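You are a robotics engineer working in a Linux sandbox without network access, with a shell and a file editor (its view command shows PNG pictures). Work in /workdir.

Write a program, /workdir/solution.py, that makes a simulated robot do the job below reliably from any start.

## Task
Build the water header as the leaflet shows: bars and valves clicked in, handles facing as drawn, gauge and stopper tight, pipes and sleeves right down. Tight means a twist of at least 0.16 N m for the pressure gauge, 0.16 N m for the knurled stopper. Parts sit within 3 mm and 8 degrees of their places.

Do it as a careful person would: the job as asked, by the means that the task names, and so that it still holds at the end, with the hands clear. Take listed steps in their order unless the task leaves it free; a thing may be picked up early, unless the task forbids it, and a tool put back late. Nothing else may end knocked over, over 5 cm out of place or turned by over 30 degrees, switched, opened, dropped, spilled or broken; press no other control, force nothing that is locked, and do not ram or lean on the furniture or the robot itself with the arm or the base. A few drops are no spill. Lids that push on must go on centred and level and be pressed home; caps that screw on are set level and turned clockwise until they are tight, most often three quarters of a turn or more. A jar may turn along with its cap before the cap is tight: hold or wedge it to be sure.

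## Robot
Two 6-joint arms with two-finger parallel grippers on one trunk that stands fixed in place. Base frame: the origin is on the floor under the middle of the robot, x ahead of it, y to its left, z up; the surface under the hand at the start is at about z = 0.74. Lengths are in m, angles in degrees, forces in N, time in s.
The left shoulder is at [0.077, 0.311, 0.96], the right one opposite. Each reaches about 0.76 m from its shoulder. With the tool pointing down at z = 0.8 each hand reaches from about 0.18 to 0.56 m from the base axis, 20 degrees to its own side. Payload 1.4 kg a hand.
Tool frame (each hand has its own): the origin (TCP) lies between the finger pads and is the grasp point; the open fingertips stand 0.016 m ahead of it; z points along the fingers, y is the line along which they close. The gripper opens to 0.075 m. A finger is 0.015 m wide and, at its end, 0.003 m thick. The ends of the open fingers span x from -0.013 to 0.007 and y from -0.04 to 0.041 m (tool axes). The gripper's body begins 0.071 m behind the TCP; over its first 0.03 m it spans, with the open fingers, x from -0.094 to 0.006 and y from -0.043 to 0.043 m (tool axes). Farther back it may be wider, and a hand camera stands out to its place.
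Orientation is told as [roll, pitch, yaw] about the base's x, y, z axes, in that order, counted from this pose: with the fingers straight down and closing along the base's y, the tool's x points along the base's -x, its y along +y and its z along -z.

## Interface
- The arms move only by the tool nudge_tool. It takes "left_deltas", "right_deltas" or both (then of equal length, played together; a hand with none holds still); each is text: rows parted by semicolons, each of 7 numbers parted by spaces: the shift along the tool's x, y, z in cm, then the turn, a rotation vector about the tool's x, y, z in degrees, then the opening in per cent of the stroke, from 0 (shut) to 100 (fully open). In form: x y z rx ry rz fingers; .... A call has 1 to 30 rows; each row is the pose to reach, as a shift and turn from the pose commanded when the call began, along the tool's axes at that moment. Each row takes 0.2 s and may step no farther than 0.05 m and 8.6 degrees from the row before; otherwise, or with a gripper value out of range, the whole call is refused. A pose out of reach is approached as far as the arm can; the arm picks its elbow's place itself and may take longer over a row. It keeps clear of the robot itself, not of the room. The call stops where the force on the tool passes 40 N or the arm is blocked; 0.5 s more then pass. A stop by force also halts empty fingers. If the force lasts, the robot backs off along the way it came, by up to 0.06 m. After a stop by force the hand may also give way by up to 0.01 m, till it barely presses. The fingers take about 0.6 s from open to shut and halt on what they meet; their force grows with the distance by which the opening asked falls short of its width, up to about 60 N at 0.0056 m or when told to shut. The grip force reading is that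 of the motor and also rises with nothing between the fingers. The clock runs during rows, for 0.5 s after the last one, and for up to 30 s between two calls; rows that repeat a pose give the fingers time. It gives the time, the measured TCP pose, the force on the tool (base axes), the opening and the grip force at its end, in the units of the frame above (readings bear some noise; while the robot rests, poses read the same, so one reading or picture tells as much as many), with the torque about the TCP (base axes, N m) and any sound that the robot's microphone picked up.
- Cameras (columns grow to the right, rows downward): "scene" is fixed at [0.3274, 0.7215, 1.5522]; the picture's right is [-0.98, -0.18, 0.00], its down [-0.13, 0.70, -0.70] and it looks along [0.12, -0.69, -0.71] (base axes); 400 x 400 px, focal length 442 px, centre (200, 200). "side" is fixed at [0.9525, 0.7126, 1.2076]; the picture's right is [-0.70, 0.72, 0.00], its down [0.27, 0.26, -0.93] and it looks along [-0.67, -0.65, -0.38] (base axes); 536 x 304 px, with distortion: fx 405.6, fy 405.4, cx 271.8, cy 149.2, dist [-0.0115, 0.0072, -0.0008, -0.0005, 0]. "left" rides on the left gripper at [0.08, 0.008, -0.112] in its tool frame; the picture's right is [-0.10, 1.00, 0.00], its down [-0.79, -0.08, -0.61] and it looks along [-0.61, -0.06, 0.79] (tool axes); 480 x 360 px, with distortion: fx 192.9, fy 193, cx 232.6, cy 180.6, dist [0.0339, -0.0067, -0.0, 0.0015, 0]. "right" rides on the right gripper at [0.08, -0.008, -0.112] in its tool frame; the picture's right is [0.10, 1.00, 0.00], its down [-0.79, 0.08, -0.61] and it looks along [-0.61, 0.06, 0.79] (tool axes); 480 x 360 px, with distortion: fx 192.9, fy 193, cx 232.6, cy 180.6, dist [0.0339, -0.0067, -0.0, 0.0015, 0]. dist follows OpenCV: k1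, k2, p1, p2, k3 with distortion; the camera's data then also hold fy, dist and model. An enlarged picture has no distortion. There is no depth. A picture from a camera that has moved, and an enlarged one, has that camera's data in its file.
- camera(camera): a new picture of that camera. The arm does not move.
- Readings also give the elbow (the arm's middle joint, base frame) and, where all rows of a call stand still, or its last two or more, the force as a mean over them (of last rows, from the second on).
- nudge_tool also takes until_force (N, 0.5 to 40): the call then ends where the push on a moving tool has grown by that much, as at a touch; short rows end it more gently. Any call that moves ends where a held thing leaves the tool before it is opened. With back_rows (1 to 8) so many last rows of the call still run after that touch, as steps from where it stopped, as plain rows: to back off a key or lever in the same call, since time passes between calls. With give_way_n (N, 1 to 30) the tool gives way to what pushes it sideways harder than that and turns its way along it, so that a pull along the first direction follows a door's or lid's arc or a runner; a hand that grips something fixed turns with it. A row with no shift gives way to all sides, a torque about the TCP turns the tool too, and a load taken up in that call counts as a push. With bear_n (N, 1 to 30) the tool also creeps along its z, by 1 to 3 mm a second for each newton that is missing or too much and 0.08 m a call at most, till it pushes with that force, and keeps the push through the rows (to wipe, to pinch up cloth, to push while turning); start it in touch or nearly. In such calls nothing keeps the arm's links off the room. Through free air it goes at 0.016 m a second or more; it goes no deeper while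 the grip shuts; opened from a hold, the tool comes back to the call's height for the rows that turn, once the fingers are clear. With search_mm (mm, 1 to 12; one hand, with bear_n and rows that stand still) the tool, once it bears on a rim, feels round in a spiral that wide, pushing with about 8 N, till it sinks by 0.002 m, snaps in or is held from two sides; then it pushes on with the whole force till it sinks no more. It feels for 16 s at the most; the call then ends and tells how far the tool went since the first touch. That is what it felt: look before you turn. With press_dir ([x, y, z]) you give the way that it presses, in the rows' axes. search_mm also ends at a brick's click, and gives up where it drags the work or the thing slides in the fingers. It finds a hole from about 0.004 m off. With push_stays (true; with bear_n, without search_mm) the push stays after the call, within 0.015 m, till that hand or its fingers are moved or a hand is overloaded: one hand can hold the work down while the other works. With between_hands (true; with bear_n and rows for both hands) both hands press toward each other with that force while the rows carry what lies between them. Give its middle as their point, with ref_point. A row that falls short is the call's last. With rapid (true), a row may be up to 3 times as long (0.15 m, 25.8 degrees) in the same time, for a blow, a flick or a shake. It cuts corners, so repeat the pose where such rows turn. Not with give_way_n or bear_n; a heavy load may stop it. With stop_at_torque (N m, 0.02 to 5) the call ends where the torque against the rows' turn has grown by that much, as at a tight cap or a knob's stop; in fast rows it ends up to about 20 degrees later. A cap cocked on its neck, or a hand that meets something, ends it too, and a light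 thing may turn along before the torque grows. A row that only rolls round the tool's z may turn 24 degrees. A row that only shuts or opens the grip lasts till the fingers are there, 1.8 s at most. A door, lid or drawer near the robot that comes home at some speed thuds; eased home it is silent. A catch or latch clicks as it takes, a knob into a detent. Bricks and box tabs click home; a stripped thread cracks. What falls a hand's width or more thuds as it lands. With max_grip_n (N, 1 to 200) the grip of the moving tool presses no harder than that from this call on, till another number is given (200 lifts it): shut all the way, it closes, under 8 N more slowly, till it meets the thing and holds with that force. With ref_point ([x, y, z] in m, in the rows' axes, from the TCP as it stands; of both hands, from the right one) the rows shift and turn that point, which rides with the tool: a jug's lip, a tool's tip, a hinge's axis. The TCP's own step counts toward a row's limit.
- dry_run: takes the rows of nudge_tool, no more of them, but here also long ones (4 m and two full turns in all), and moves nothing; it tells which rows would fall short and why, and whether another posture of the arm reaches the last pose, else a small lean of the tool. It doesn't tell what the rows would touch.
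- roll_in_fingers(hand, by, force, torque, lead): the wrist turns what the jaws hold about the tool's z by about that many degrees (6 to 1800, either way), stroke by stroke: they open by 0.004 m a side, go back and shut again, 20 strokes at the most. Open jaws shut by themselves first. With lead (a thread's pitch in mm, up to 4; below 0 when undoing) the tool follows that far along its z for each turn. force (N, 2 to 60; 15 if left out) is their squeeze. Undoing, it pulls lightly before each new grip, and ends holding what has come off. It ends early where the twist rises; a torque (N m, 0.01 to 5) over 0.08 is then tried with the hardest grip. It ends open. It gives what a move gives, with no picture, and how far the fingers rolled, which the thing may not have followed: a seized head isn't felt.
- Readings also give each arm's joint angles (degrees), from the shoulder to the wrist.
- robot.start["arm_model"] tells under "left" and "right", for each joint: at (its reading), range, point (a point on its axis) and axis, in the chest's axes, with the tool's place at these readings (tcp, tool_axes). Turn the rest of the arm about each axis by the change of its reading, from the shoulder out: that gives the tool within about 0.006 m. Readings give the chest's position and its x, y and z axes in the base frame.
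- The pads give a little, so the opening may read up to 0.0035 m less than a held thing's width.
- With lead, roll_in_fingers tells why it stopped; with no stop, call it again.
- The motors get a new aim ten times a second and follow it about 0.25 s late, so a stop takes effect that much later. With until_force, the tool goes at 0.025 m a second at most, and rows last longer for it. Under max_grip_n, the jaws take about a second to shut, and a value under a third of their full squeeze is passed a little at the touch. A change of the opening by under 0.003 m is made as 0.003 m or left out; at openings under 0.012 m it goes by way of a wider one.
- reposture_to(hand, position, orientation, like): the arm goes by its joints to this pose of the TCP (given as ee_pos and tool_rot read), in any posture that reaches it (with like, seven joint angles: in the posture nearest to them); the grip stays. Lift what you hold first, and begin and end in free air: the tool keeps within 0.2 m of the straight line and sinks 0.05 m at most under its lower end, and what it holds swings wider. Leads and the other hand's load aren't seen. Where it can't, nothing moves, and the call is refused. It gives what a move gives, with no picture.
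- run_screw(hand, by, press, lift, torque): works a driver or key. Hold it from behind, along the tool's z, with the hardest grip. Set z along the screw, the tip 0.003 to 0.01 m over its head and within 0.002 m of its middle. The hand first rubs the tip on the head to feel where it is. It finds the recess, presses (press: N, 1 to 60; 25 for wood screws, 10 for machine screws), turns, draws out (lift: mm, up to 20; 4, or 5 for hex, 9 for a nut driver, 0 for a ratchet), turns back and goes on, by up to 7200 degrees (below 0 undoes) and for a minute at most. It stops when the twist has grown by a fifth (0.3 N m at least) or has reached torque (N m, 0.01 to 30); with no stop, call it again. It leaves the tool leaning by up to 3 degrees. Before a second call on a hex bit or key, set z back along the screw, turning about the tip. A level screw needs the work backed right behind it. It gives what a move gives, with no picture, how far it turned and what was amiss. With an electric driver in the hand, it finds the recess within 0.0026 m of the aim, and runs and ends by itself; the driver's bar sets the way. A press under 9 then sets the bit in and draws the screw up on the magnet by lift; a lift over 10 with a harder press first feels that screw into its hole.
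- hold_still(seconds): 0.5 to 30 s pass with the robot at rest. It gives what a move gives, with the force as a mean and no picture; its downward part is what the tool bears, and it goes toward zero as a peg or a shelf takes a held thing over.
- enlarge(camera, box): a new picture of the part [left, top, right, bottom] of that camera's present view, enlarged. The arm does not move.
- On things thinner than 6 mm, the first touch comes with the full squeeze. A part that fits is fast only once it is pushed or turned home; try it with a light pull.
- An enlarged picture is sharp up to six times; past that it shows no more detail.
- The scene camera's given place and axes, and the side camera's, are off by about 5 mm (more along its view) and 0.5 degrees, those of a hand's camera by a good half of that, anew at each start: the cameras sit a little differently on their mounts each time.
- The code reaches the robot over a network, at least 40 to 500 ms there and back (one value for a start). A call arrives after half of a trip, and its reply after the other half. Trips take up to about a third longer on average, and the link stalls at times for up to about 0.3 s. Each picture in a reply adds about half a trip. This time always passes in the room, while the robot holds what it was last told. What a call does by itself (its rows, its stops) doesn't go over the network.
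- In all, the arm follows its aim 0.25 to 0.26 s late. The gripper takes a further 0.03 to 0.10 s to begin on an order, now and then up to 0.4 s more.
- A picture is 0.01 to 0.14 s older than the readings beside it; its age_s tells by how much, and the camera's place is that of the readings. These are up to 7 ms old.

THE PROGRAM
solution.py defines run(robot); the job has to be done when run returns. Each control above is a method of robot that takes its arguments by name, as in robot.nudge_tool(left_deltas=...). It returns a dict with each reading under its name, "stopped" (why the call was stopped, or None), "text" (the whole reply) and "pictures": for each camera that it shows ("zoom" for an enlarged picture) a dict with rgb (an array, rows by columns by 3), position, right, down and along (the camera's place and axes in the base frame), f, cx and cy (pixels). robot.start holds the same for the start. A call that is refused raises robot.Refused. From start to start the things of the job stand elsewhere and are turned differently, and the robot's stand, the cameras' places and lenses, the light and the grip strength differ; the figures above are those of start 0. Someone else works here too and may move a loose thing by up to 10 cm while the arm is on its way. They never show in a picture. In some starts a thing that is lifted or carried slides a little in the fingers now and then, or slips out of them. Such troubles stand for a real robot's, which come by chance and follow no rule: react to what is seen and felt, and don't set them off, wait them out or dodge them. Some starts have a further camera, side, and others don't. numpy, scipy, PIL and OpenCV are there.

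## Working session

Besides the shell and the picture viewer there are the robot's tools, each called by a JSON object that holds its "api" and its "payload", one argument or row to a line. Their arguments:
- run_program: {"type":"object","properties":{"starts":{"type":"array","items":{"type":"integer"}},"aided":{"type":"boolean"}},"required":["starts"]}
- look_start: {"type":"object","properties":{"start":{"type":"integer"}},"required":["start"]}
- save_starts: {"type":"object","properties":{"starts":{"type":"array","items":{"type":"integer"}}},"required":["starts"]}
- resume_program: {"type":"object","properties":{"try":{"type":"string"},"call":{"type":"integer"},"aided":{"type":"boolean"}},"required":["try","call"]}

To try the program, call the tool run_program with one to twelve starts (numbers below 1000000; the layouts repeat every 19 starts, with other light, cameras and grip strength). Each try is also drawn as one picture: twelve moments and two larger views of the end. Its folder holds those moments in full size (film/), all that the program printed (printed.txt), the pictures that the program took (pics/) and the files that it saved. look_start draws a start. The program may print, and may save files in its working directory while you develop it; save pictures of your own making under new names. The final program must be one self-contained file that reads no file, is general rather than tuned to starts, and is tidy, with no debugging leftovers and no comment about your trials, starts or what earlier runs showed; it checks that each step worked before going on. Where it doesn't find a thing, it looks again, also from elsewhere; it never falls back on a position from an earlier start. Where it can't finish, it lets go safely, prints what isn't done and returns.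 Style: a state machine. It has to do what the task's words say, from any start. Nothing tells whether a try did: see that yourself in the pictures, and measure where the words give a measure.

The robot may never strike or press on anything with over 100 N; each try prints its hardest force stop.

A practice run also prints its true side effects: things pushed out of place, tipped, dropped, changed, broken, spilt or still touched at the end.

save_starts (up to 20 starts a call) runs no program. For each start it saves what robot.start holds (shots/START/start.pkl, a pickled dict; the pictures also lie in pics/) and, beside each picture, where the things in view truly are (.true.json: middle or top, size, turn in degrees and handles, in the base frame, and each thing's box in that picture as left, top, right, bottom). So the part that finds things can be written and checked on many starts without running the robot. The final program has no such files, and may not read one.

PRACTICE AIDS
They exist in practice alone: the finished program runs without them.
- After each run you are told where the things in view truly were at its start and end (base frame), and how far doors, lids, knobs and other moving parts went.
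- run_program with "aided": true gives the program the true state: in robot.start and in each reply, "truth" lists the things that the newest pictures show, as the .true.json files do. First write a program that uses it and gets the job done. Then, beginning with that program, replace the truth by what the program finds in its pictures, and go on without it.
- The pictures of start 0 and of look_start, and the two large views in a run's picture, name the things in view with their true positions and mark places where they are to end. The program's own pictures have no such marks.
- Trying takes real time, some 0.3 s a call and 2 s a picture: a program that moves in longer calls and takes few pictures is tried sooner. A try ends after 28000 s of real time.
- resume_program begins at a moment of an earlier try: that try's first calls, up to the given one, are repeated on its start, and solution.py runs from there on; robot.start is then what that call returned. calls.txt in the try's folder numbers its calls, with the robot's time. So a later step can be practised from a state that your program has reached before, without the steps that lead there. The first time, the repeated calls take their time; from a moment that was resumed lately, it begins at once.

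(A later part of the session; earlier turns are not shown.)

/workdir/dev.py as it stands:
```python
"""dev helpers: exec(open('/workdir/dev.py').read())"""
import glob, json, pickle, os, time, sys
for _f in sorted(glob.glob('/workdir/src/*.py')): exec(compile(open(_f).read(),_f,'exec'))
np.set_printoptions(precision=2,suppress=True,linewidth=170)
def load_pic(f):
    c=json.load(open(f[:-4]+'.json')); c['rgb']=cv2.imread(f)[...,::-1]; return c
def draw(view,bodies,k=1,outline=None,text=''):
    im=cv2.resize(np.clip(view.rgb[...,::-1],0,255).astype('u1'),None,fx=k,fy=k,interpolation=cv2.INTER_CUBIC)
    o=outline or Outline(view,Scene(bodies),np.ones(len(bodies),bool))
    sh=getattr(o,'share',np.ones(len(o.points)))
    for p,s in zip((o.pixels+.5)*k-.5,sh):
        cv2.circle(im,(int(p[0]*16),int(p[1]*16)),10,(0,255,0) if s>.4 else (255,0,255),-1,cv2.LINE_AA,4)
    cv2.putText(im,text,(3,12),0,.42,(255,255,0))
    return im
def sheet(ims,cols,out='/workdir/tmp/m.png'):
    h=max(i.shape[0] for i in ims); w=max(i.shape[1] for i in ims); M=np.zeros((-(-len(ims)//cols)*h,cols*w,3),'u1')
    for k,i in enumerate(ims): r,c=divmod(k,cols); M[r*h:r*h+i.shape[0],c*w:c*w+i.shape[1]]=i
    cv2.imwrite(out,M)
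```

```bash
cd /workdir; wc -l src/*.py exp/*.py dev.py; ls runs data shots
```

```text
  116 src/00_head.py
  201 src/10_solids.py
   72 src/15_shapes.py
  228 src/20_arm.py
    6 src/25_colours.py
  270 src/30_vision.py
  142 src/40_plan.py
  131 src/45_cell.py
   63 exp/base0.py
  127 exp/closeups.py
   10 exp/fingers.py
   40 exp/fingers2.py
   50 exp/ident.py
   21 exp/ident_fit.py
   36 exp/ident_reg.py
   25 exp/ident_reg2.py
   39 exp/measure0.py
   74 exp/measure1.py
   12 exp/t_plan.py
   18 dev.py
 1681 total
data:
close17
id17
id36

runs:
002_start0
003_start0
005_start0
005_start1
005_start2
005_start3
005_start4
005_start5
005_start6
005_start7
005_start8
005_start9
006_start10
006_start11
006_start12
006_start13
006_start14
006_start15
006_start16
006_start17
006_start18
007_start17
008_start17
009_start17
010_start17
011_start17
011_start36
011_start55
011_start74

shots:
0
1
10
11
12
13
14
15
16
17
18
19
2
20
3
38
4
5
6
7
8
9
```

```bash
cd /workdir; cat src/00_head.py src/10_solids.py src/15_shapes.py
```

```text
"""Builds the water header of the leaflet with two arms and their hand cameras.

Every thing on the bench has a simple solid model. The models are fitted to the
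edges in the pictures, which tells where the parts, the board and the hands
truly are. A state machine then takes the parts through the leaflet's steps.
"""
import numpy as np
import cv2
from scipy.spatial import ConvexHull
from scipy.spatial.transform import Rotation

MM = 0.001
DEG = np.pi / 180
HANDS = ("left", "right")
X, Y, Z = np.eye(3)
BENCH_Z = 0.74
RNG = np.random.default_rng(0)


# ---------------------------------------------------------------- poses

def norm(v):
    return np.sqrt((np.asarray(v) ** 2).sum(-1))


def unit(v):
    return np.asarray(v) / np.maximum(norm(v), 1e-12)[..., None]


def turn(vector):
    """Rotation matrices of rotation vectors."""
    angle = norm(vector)[..., None, None]
    skew = np.cross(np.eye(3), unit(vector)[..., None, :])
    return np.eye(3) + np.sin(angle) * skew + (1 - np.cos(angle)) * skew @ skew


def turn_vector(matrix):
    return Rotation.from_matrix(matrix.reshape(-1, 3, 3)).as_rotvec().reshape(matrix.shape[:-1])


def transposed(matrix):
    return np.swapaxes(matrix, -1, -2)


def turn_onto(a, b):
    """The shortest rotation that takes direction a to direction b."""
    axis = np.cross(a, b)
    return turn(unit(axis) * np.arctan2(norm(axis), (a * b).sum(-1))[..., None])


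def angle_between(a, b):
    return np.arctan2(norm(np.cross(a, b)), (a * b).sum(-1))


def wrap(angle):
    return (angle + np.pi) % (2 * np.pi) - np.pi


def pose(place=(0, 0, 0), axes=np.eye(3)):
    place, axes = np.asarray(place, float), np.asarray(axes)
    out = np.zeros(np.broadcast_shapes(place.shape[:-1], axes.shape[:-2]) + (4, 4))
    out[..., :3, :3], out[..., :3, 3], out[..., 3, 3] = axes, place, 1
    return out


def inverse(frame):
    return np.linalg.inv(frame)


def carry(frame, points):
    """Points given in a frame, told in that frame's parent."""
    points = np.asarray(points, float)
    if points.ndim == 1:
        return frame[..., :3, :3] @ points + frame[..., :3, 3]
    return points @ transposed(frame[..., :3, :3]) + frame[..., None, :3, 3]


def shifted(frame, shift):
    return pose(shift) @ frame


def twist_about(twist, centre):
    """The motion that turns by twist[3:] about a centre and shifts by twist[:3]."""
    axes = turn(twist[..., 3:])
    return pose(centre + twist[..., :3] - (axes @ centre[..., None])[..., 0], axes)


def turned(frame, vector, centre):
    vector = np.asarray(vector, float)
    return twist_about(np.concatenate([0 * vector, vector], -1), centre) @ frame


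def difference(new, old):
    """Shift and turn from one pose to another, in base axes."""
    return np.concatenate([(new - old)[..., :3, 3], turn_vector(new[..., :3, :3] @ transposed(old[..., :3, :3]))], -1)


def blend(a, b, share):
    step = difference(b, a) * np.asarray(share)[..., None]
    return pose(a[:3, 3] + step[..., :3], turn(step[..., 3:]) @ a[:3, :3])


def twist_pose(twist):
    return pose(twist[..., :3], turn(twist[..., 3:]))


def doubt(across, up, lean, spin):
    """Covariance of a pose from its spreads in mm and degrees."""
    return np.diag(np.r_[np.array([across, across, up]) * MM, np.array([lean, lean, spin]) * DEG] ** 2)


def turned_doubt(cov, axes):
    both = np.kron(np.eye(2), axes)
    return both @ cov @ both.T


# ---------------------------------------------------------------- solids

BENCH, WOOD, BRASS, COPPER, RED, BLUE, DARK, PALE, STEEL, ANY = range(10)


class Solid:
    """A convex block of up to eight faces, or a cylinder along its own z."""

    def __init__(self, material, frame, half, radius=0.0, bore=0.0, corners=None, crisp=1.0):
        self.material, self.frame, self.half = material, frame, half
        self.radius, self.bore, self.crisp = radius, bore, crisp
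        self.planes = np.tile([0, 0, 1, -9.0], (8, 1))
        if corners is None:
            self.planes[:2] = [[0, 0, 1, -half[2]], [0, 0, -1, -half[2]]]
            self.reach = np.hypot(radius, half[2])
            self.edges = self.rims()
        else:
            self.hull = ConvexHull(corners)
            first = np.unique(self.hull.equations.round(4) + 0.0, axis=0, return_index=True)[1]
            self.planes[:len(first)] = self.hull.equations[first]
            self.reach = norm(corners).max()
            self.edges = self.creases()

    def rims(self):
        """Rows of point, direction and the two faces' normals, one for each mm of edge."""
        rows = []
        for radius in filter(None, (self.radius, self.bore)):
            out = circle(int(2 * np.pi * radius / MM))
            for end in (Z, -Z):
                cap = np.broadcast_to(end, out.shape)
                wall = out if radius == self.radius else cap
                rows.append(np.c_[radius * out + self.half[2] * end, np.cross(Z, out), cap, wall])
        return np.vstack(rows)

    def creases(self):
        hull, rows = self.hull, [np.zeros((0, 12))]
        for face, others in enumerate(hull.neighbors):
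            for other in others[others > face] if self.crisp else ():
                one, two = hull.equations[[face, other], :3]
                a, b = hull.points[np.intersect1d(hull.simplices[face], hull.simplices[other])]
                count = int(norm(b - a) / MM)
                if one @ two < 0.99 and count > 2:
                    points = np.linspace(a, b, count + 1)[1:-1]
                    rows.append(np.c_[points, np.tile(np.r_[unit(b - a), one, two], (count - 1, 1))])
        return np.vstack(rows)

    def skin(self, step):
        """Points spread over the surface, in the shape's frame."""
        if self.radius:
            ring = circle(max(6, int(2 * np.pi * self.radius / step))) * self.radius
            levels = np.linspace(-1, 1, 2 + int(2 * self.half[2] / step)) * self.half[2]
            points = [ring + z * Z for z in levels] + [ring[::2] / 2 + z * Z for z in levels[[0, -1]]]
        else:
            points = [self.hull.points]
            for a, b, c in self.hull.points[self.hull.simplices]:
                n = 1 + int(1.3 * max(norm(b - a), norm(c - a), norm(c - b)) / step)
                i, j = np.triu_indices(n + 1)
                points.append(a + np.outer(i / n, b - a) + np.outer(1 - j / n, c - a))
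        points = np.vstack(points)
        return carry(self.frame, points[np.unique((1.3 * points / step).round(), axis=0, return_index=True)[1]])


def circle(count):
    angles = np.arange(count) * 2 * np.pi / count
    return np.c_[np.cos(angles), np.sin(angles), 0 * angles]


def block(material, corners, crisp=1.0):
    """The convex hull of corners given in mm."""
    corners = np.array(corners, float) * MM
    low, high = corners.min(0), corners.max(0)
    middle = (low + high) / 2
    return Solid(material, pose(middle), (high - low) / 2, corners=corners - middle, crisp=crisp)


def box(material, xs, ys, zs, crisp=1.0):
    return block(material, [(x, y, z) for x in xs for y in ys for z in zs], crisp)


def nut(material, flats, zs, y=0.0, spin=0.0, crisp=1.0):
    ring = circle(6) @ turn(spin * DEG * Z).T * flats / np.sqrt(3)
    return block(material, np.vstack([ring + [0, y, z] for z in zs]), crisp)


def rod(material, radius, span, axis=Z, at=(0, 0, 0), bore=0.0, crisp=1.0):
    frame = pose((np.array(at) + axis * np.mean(span)) * MM, turn_onto(Z, axis))
    half = np.array([radius, radius, abs(span[1] - span[0]) / 2]) * MM
    return Solid(material, frame, half, radius * MM, bore * MM, crisp=crisp)


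class Shape:
    """Solids joined rigidly."""

    FIELDS = ("material", "frame", "half", "radius", "bore", "crisp", "planes", "reach")

    def __init__(self, solids):
        self.solids = solids
        for name in self.FIELDS:
            setattr(self, name, np.array([getattr(s, name) for s in solids]))
        centres = self.frame[:, :3, 3]
        spans = (abs(self.frame[:, :3, :3]) @ self.half[..., None])[..., 0]
        self.low, self.high = (centres - spans).min(0), (centres + spans).max(0)
        self.middle, self.size = (self.low + self.high) / 2, norm(self.high - self.low) / 2
        self.skins = {}

    def skin(self, step):
        if step not in self.skins:
            self.skins[step] = np.vstack([s.skin(step) for s in self.solids])
        return self.skins[step]


class Body:
    """A shape at a pose; cov tells how well that pose is known (None: exactly)."""

    def __init__(self, name, shape, frame, cov=None, holder=None):
        self.name, self.shape, self.frame, self.cov, self.holder = name, shape, frame, cov, holder
        self.support, self.seen = 0.0, 0.0

    @property
    def middle(self):
        return carry(self.frame, self.shape.middle)

    def put(self, frame):
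        """Gives the body a new pose; its covariance turns with it."""
        if self.cov is not None:
            self.cov = turned_doubt(self.cov, frame[:3, :3] @ self.frame[:3, :3].T)
        self.frame = frame


class Scene:
    """The solids of several bodies in the base frame, for rays and distances."""

    def __init__(self, bodies):
        self.bodies = bodies
        for name in Shape.FIELDS:
            setattr(self, name, np.concatenate([getattr(b.shape, name) for b in bodies]))
        self.solids = [s for b in bodies for s in b.shape.solids]
        self.owner = np.concatenate([[i] * len(b.shape.solids) for i, b in enumerate(bodies)])
        self.frame = np.array([b.frame for b in bodies])[self.owner] @ self.frame
        self.axes, self.centre = self.frame[:, :3, :3], self.frame[:, :3, 3]

    def cast(self, eye, rays):
        """Depth, solid, material and normal of what unit rays from one eye meet first."""
        towards = self.centre - eye
        slack = (towards ** 2).sum(1) - self.reach ** 2
        ray, solid = np.nonzero(rays @ towards.T > np.where(slack > 0, np.sqrt(abs(slack)), -9))
        start = np.einsum("mi,mij->mj", -towards, self.axes)
        height = (np.einsum("mki,mi->mk", self.planes[..., :3], start) + self.planes[..., 3])[solid]
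        start, way = start[solid], np.einsum("ni,nij->nj", rays[ray], self.axes[solid])
        normals = self.planes[solid, :, :3]
        rate = np.einsum("nki,ni->nk", normals, way) + 1e-12
        times = -height / rate
        entries = np.where(rate < 0, times, -9)
        enter, leave = entries.max(1), np.where(rate > 0, times, 9).min(1)
        normal = normals[np.arange(len(ray)), entries.argmax(1)]
        radius = np.where(self.radius[solid] > 0, self.radius[solid], 99)
        a = (way[:, :2] ** 2).sum(1) + 1e-12
        b = (way[:, :2] * start[:, :2]).sum(1)
        square = b * b - a * ((start[:, :2] ** 2).sum(1) - radius ** 2)
        root = np.sqrt(abs(square))
        on_wall = (-b - root) / a > enter
        enter = np.where(on_wall, (-b - root) / a, enter)
        spot = (start + enter[:, None] * way) * [1, 1, 0]
        normal = np.where(on_wall[:, None], unit(spot), normal)
        material = np.where(norm(spot) < self.bore[solid], DARK, self.material[solid])
        hits = np.nonzero((square > 0) & (enter > 0) & (enter < np.minimum(leave, (root - b) / a)))[0]
        hits = hits[np.argsort(-enter[hits])]
        out = np.full(len(rays), 9.0), np.full(len(rays), -1), np.full(len(rays), ANY), np.zeros_like(rays)
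        normal = np.einsum("nij,nj->ni", self.axes[solid[hits]], normal[hits])
        for target, value in zip(out, (enter[hits], solid[hits], material[hits], normal)):
            target[ray[hits]] = value
        return out

    def distance(self, points, limit=0.03):
        """How far each point is from the nearest solid, up to a limit."""
        flat = points.reshape(-1, 3).astype(np.float32)
        out = np.full(len(flat), limit, np.float32)
        spans = (abs(self.axes) @ self.half[..., None])[..., 0] + limit
        lows, highs = self.centre - spans, self.centre + spans
        near = (lows < flat.max(0)).all(1) & (highs > flat.min(0)).all(1)
        columns = np.ascontiguousarray(flat.T)
        for owner in np.unique(self.owner[near]):
            group = np.nonzero(near & (self.owner == owner))[0]
            close = inside_box(columns, lows[group].min(0), highs[group].max(0))
            nearby = columns[:, close]
            for i in group if len(close) else ():
                chosen = close[inside_box(nearby, lows[i], highs[i])]
                if len(chosen):
                    local = self.axes[i].T @ (flat[chosen] - self.centre[i]).T
                    gap = (self.planes[i, :, :3] @ local + self.planes[i, :, 3:]).max(0)
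                    if self.radius[i]:
                        gap = np.maximum(gap, np.hypot(local[0], local[1]) - self.radius[i])
                    out[chosen] = np.minimum(out[chosen], gap)
        return out.reshape(points.shape[:-1])


def inside_box(columns, low, high):
    low, high = low.astype(np.float32)[:, None], high.astype(np.float32)[:, None]
    return np.nonzero(((columns > low) & (columns < high)).all(0))[0]


# ---------------------------------------------------------------- the things of the job (mm)

BAR_HALF = {BLUE: 110, RED: 85}
BAR_ROW = {BLUE: -40.5, RED: 51.3}
BAR_SEAT = {BLUE: 22, RED: 42}


def board_shape():
    solids = [box(WOOD, (-95, 95), (-149.8, 149.8), (0, 11.7))]
    solids += [rod(STEEL, 4, (11.7, 13), at=(x, y, 0), crisp=0.5) for x in (-83, 83) for y in (-138, 138)]
    for colour, half in BAR_HALF.items():
        x, seat = BAR_ROW[colour], BAR_SEAT[colour]
        for side, wall in ((1, 4), (-1, 18.2)):
            ys = (side * (half - 17), side * (half + 5))
            solids.append(box(colour, (x - 18.6, x + 18.6), ys, (11.7, seat)))
            solids += [box(colour, (x + s * 15, x + s * 18.2), ys, (seat, seat + 18.5)) for s in (-1, 1)]
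            solids.append(box(colour, (x - 15, x + 15), (side * (half + 1), ys[1]), (seat, seat + wall)))
    return Shape(solids)


def port_places(colour):
    return np.arange(BAR_HALF[colour] - 25, 50 - BAR_HALF[colour], -50)


def bar_shape(colour):
    half = BAR_HALF[colour]
    return Shape([box(BRASS, (-13.3, 13.3), (0.7 - half, half - 0.7), (-13.3, 13.6)),
                  rod(BRASS, 9, (half - 0.7, half + 9.3), Y), rod(colour, 11.4, (half + 9.3, half + 24.4), Y),
                  box(colour, (-13.6, 13.6), (-24.5, 24.5), (-8.5, 8.5), 0.5),
                  nut(STEEL, 18.6, (13.6, 28), 25 - half)]
                 + [rod(BRASS, 11.6, (13.6, 28), at=(0, y, 0), bore=8) for y in port_places(colour)])


def valve_shape(colour):
    return Shape([rod(COPPER, 7, (0, 13)), nut(BRASS, 21.3, (13, 20)),
                  rod(BRASS, 11.8, (20, 42), crisp=0.6), rod(BRASS, 11.4, (42, 47.8)),
                  rod(BRASS, 5.6, (47.8, 66)), rod(BRASS, 4.5, (66, 67.4), crisp=0.5),
                  rod(STEEL, 3, (-19, -10), X, (0, 0, 31.7), crisp=0.5),
                  box(colour, (-23.1, -18.5), (-14.2, 14.2), (26.7, 36.7))])


BOARD = board_shape()
BARS = {colour: bar_shape(colour) for colour in (RED, BLUE)}
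VALVES = {colour: valve_shape(colour) for colour in (RED, BLUE)}
PIPES = {colour: Shape([rod(colour, 7.8, (0, 80), bore=5.7)]) for colour in (RED, BLUE)}
SLEEVE = Shape([rod(COPPER, 9.3, (0, 15.8), bore=8.2)])
STOPPER = Shape([rod(BRASS, 6, (0, 15)), rod(BRASS, 13.7, (15, 30))])
GAUGE = Shape([rod(BRASS, 6, (0, 12)), rod(BRASS, 8, (12, 20), crisp=0.3), rod(DARK, 22, (20, 41.7)),
               rod(PALE, 20.8, (41.7, 41.9))])
PARTS_TRAY = Shape([box(WOOD, (-100, 110), (-125, 125), (0, 15.7))]
                   + [rod(DARK, 7.5, (15.7, 15.8), at=(0, y, 0)) for y in range(-100, 101, 50)]
                   + [rod(DARK, 6.5, (15.7, 15.8), at=(75, y, 0)) for y in (-50, 50)])
PIPE_TRAY = Shape([box(WOOD, (-105, 105), (-130, 130), (0, 16))])
BENCH_TOP = Shape([box(BENCH, (0, 1100), (-700, 800), (-40, 0), 0)])


def finger_shape(side):
    """One finger, with its pad in the plane y = 0 of the tool frame."""
    levels = ((15.7, 5.4, -6.5, 0, 2.8), (-8, 4.7, -25.8, 0.3, 7.4), (-39, 6.3, -57.4, 3.3, 18.4),
              (-54, 6.5, -94, 3.3, 23), (-68, 6.5, -94, 3.3, 23))
    return Shape([block(DARK, [(x, side * y, z) for z, front, back, inner, outer in levels[i:i + 2]
                               for x in (front, back) for y in (inner, outer)], float(i < 2)) for i in range(4)])


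FINGERS = {side: finger_shape(side) for side in (-1, 1)}
PALM = Shape([box(DARK, (-94, 7), (-43, 43), (-86, -58), 0), rod(DARK, 31, (-195, -86), at=(-44, 0, 0), crisp=0)])
CAMERA_BOX = Shape([box(DARK, (-15, 98), (-20, 20), (-137, -119), 0)])
WRIST_MOTOR = Shape([rod(DARK, 34, (-98, 0), X, crisp=0), box(DARK, (-70, 35), (-35, 35), (-105, -25), 0)])
LINKS = [Shape([rod(PALE, 42, (-30, length + 30), crisp=0)]) for length in (264, 252)]
TRUNK = Shape([box(DARK, (-150, 150), (-420, 420), (780, 905), 0), rod(DARK, 45, (900, 1600), crisp=0)])
```

```bash
cd /workdir; cat src/20_arm.py src/25_colours.py
```

```text
# ---------------------------------------------------------------- arms

SHOULDER = {"left": np.array([0.06, 0.3, 0.96]), "right": np.array([0.06, -0.3, 0.96])}
LENGTHS, OUTSET, BEND = np.array([0.264, 0.25224, 0.074]), 0.02, np.arctan2(0.06, 0.245)
WRIST_TO_TCP = np.array([0.044, 0, 0.1663])
LOWEST, HIGHEST = np.array([[-148, -88, 22, -88, -88, -118], [148, 118, 175, 88, 88, 118]]) * DEG
DRAG = np.array([0.42, 1.4, 0.8, 0.75, 0.7, 0.68]) * DEG
DOWN = np.diag([-1.0, 1, -1])
STROKE = 0.075
CAMERA = {"left": pose([0.08, 0.0078, -0.1115], turn([-0.49637, -0.54774, 1.60173])),
          "right": pose([0.08, -0.0078, -0.1106], turn([-0.53366, -0.48375, 1.41556]))}


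def link_slopes(q):
    return np.cumsum(q[..., 1:4], -1) - [0, BEND, 0]


def link_frames(hand, q):
    """Frames of the upper arm, the forearm, the wrist and the tool for joint angles q."""
    swing, slopes = turn(q[..., :1] * Z), link_slopes(q)
    upper, fore, wrist = (swing @ turn(slopes[..., i, None] * Y) for i in range(3))
    shoulder = SHOULDER[hand] + OUTSET * swing[..., 0]
    elbow = shoulder + LENGTHS[0] * upper[..., 2]
    centre = elbow + LENGTHS[1] * fore[..., 2] + LENGTHS[2] * wrist[..., 2]
    tool = wrist @ turn(q[..., 4:5] * X) @ turn(q[..., 5:] * Z)
    return pose(shoulder, upper), pose(elbow, fore), pose(centre, wrist), pose(centre + tool @ WRIST_TO_TCP, tool)


def tool_frame(hand, q):
    return link_frames(hand, q)[3]


def joint_angles(hand, frames):
    """Joint angles for tool frames; a frame out of reach gets a straight elbow, which is past its limit."""
    axes = frames[..., :3, :3]
    centre = frames[..., :3, 3] - axes @ WRIST_TO_TCP - SHOULDER[hand]
    swing = np.arctan2(centre[..., 1], centre[..., 0])
    axes = turn(-swing[..., None] * Z) @ axes
    pitch = np.arctan2(axes[..., 0, 2], axes[..., 2, 2]) % (2 * np.pi)
    out = norm(centre[..., :2]) - OUTSET - LENGTHS[2] * np.sin(pitch)
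    up = centre[..., 2] - LENGTHS[2] * np.cos(pitch)
    upper, fore = LENGTHS[:2]
    elbow = np.arccos(np.clip((out ** 2 + up ** 2 - upper ** 2 - fore ** 2) / (2 * upper * fore), -1, 1))
    lift = np.arctan2(out, up) - np.arctan2(fore * np.sin(elbow), upper + fore * np.cos(elbow))
    return np.stack([swing, lift, elbow + BEND, pitch - lift - elbow - BEND,
                     np.arcsin(np.clip(-axes[..., 1, 2], -1, 1)), np.arctan2(axes[..., 1, 0], axes[..., 1, 1])], -1)


def slack(q):
    """How far the joints are from their nearest limit."""
    return np.minimum(q - LOWEST, HIGHEST - q).min(-1)


def leaning(place, azimuth, tilt):
    """A tool frame whose fingers lean from straight down by tilt, towards an azimuth."""
    return pose(place, turn(np.multiply.outer(azimuth, Z)) @ turn(np.multiply.outer(-tilt, Y)) @ DOWN)


class Calibration:
    """A Kalman filter for how the true hand differs from the motors' readings.

    Its state: a twist of the arm's base, the joints' offsets and slopes, the links' sag,
    a twist at the tool, and a second one there that fades as the arm moves on.
    """

    SPREAD = np.r_[np.array([8, 8, 2]) * MM, np.array([0.3, 0.3, 0.3]) * DEG, [2 * DEG] * 6, [0.5 * DEG] * 9,
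                   [1.5 * MM] * 3, [0.3 * DEG] * 3, [1.6 * MM] * 3, [0.3 * DEG] * 3]
    MIDDLE = np.array([0, 30, 80, 30, 0, 0]) * DEG

    def __init__(self, hand):
        self.hand, self.state, self.cov = hand, 0 * self.SPREAD, np.diag(self.SPREAD ** 2)

    def errors(self, q, state):
        out = state[..., 6:12] + state[..., 12:18] * (q - self.MIDDLE)
        out[..., 1:4] += state[..., 18:21] * (np.sin(link_slopes(q)) - 0.5)
        return out

    def ends(self, state):
        return twist_about(state[..., :6], SHOULDER[self.hand]), twist_pose(state[..., 21:27] + state[..., 27:])

    def frame(self, q, state=None):
        state = self.state if state is None else state
        base, tool = self.ends(state)
        return base @ tool_frame(self.hand, q + self.errors(q, state)) @ tool

    def joints(self, frames):
        """The readings at which the hand truly is at these frames."""
        base, tool = self.ends(self.state)
        true = joint_angles(self.hand, inverse(base) @ frames @ inverse(tool))
        q = true - self.errors(true - self.state[6:12], self.state)
        q[..., 2] = np.where(true[..., 2] < BEND + 6 * DEG, 0, q[..., 2])
        return q

    def slope(self, q):
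        moved = self.frame(q, self.state + 1e-5 * np.eye(len(self.state)))
        out = difference(moved, self.frame(q)).T / 1e-5
        out[:3] += np.cross(out[3:].T, self.frame(q)[:3, :3] @ PALM.middle).T
        return out

    def doubt(self, q):
        slope = self.slope(q)
        return slope @ self.cov @ slope.T + doubt(0.4, 0.4, 0.1, 0.1)

    def fade(self, travel):
        keep = np.r_[np.ones(27), [np.exp(-travel / (25 * DEG))] * 6]
        self.state = self.state * keep
        self.cov = self.cov * np.outer(keep, keep) + np.diag((1 - keep ** 2) * self.SPREAD ** 2)

    def loosen(self, times):
        self.cov[27:, 27:] += np.diag((times * self.SPREAD[27:]) ** 2)

    def learn(self, q, twist, cov):
        """Takes in a fit that moved the palm by a twist and left this covariance."""
        before = self.doubt(q)
        gain = self.cov @ self.slope(q).T @ np.linalg.inv(before)
        self.state = self.state + gain @ twist
        self.cov = self.cov - 0.97 * gain @ (before - cov) @ gain.T


def probe_points():
    """Rows of point and radius that stand for the palm, and for the links in their own frames."""
    palm = PALM.solids[0].skin(11 * MM)
    motor = [(-0.044, 0, z, 0.036) for z in (-0.105, -0.135, -0.165)]
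    bracket = [(x, 0, -0.122, 0.014) for x in (0, 0.02, 0.04, 0.06)] + [(0.085, 0, -0.123, 0.024)]
    links = [[(0, 0, z, 0.045) for z in np.linspace(0.1, 0.26, 3)], [(0, 0, z, 0.045) for z in np.linspace(0, 0.25, 6)],
             [(-0.04, 0, 0, 0.04), (-0.07, 0, 0, 0.04), (-0.04, 0, -0.05, 0.04)]]
    return [np.array(rows) for rows in links] + [np.vstack([np.c_[palm, [4 * MM] * len(palm)], motor, bracket])]


def finger_points():
    tip, rest = (np.vstack([s.skin(step * MM) for s in solids])
                 for solids, step in ((FINGERS[1].solids[:1], 5), (FINGERS[1].solids[1:], 10)))
    points = np.vstack([tip, rest])
    return np.c_[points, np.clip(-0.05 * points[:, 2], 0, 3 * MM)]


PROBES, FINGER_PROBES = probe_points(), finger_points()


class Arm:
    """One arm: its readings, the pose last commanded, and where its hand truly is."""

    def __init__(self, hand, reply):
        self.hand, self.model, self.camera = hand, Calibration(hand), CAMERA[hand]
        self.palm = Body("palm", PALM, pose(), doubt(1, 1, 1, 1))
        self.fingers = [Body("finger", FINGERS[side], pose(), holder=self.palm) for side in (-1, 1)]
        self.limbs = [Body("limb", shape, pose()) for shape in LINKS + [WRIST_MOTOR, CAMERA_BOX]]
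        self.held, self.grasp, self.q = None, None, None
        self.read(reply)
        self.sent, self.astray, self.opening = self.reading, True, self.width

    @property
    def frame(self):
        return self.palm.frame

    @property
    def bodies(self):
        return [self.palm] + self.fingers + self.limbs

    def read(self, reply):
        axes = Rotation.from_euler("xyz", reply[self.hand + "_tool_rot"], degrees=True).as_matrix() @ DOWN
        self.width, self.force = reply[self.hand + "_gripper_width"], np.array(reply[self.hand + "_ft_force"])
        self.take(pose(reply[self.hand + "_ee_pos"], axes))

    def take(self, reading):
        q = joint_angles(self.hand, reading)
        if self.q is not None:
            self.model.fade(abs(q - self.q).max())
        self.reading, self.q = reading, q
        self.arrange(self.model.frame(q))

    def arrange(self, frame):
        """Puts the hand at a frame, with all that rides on it."""
        self.palm.frame = frame
        gap = self.width + (2 * MM if self.held else 0)
        for side, finger in zip((-1, 1), self.fingers):
            finger.frame = frame @ pose(side * gap / 2 * Y)
        for limb, place in zip(self.limbs, link_frames(self.hand, joint_angles(self.hand, frame))):
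            limb.frame = place
        if self.held:
            self.held.put(frame @ inverse(self.grasp))

    def hold(self, part):
        self.held, part.holder, self.grasp = part, self.palm, inverse(part.frame) @ self.frame

    def let_go(self):
        if self.held:
            self.held.holder = None
        self.held = None

    def probes(self, frames, opening, load=None):
        """Points and radii that stand for the arm at these tool frames, with a load given in tool axes."""
        fingers = [np.c_[(FINGER_PROBES[:, :3] + opening / 2 * Y) * [1, side, 1], FINGER_PROBES[:, 3]] for side in (-1, 1)]
        hand = np.vstack([PROBES[3]] + fingers + ([] if load is None else [np.c_[load, 0 * load[:, 0]]]))
        groups = zip(link_frames(self.hand, joint_angles(self.hand, frames))[:3] + (frames,), PROBES[:3] + [hand])
        points, radii = zip(*((carry(frame, rows[:, :3]), rows[:, 3]) for frame, rows in groups))
        return np.concatenate(points, -2), np.concatenate(radii)

    def load(self):
        return carry(inverse(self.grasp), self.held.shape.skin(8 * MM)) if self.held else None

    def commands(self, path):
        """Tool poses to command so that the dragging joints follow a path of readings."""
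        way, out, last = np.zeros(6), [], self.q
        for q in path:
            moving = abs(q - last) > 0.15 * DEG
            way, last = np.where(moving, np.sign(q - last), way), np.where(moving, q, last)
            out.append(np.clip(q + way * DRAG, LOWEST - [0, 0, 3 * DEG, 0, 0, 0] + DEG, HIGHEST - DEG))
        return tool_frame(self.hand, np.array(out))

    def rows(self, poses):
        """The text of rows for commanded poses."""
        steps = inverse(self.sent) @ poses
        numbers = np.c_[100 * steps[:, :3, 3], turn_vector(steps[:, :3, :3]) / DEG,
                        np.full(len(steps), np.clip(100 * self.opening / STROKE, 0, 100))]
        return ";".join(" ".join("%.3f" % n for n in row) for row in numbers)

    def paced(self, poses):
        """The same poses, with more put between wherever a step is too long for a row."""
        out, last = [], self.sent
        for frame in poses:
            step = difference(frame, last)
            count = int(max(norm(step[:3]) / 0.048, norm(step[3:]) / (8.2 * DEG))) + 1
            out.extend(blend(last, frame, np.arange(1, count + 1) / count))
            last = frame
        return np.array(out)


# ---------------------------------------------------------------- colours

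COLOUR_LOW, COLOUR_STEP, COLOUR_CELLS = np.array([-0.9, -1.9, 2.2]), np.array([0.03, 0.04, 0.2]), (90, 78, 19)
LIKENESS = np.ones((np.prod(COLOUR_CELLS), 10), np.float32)
```

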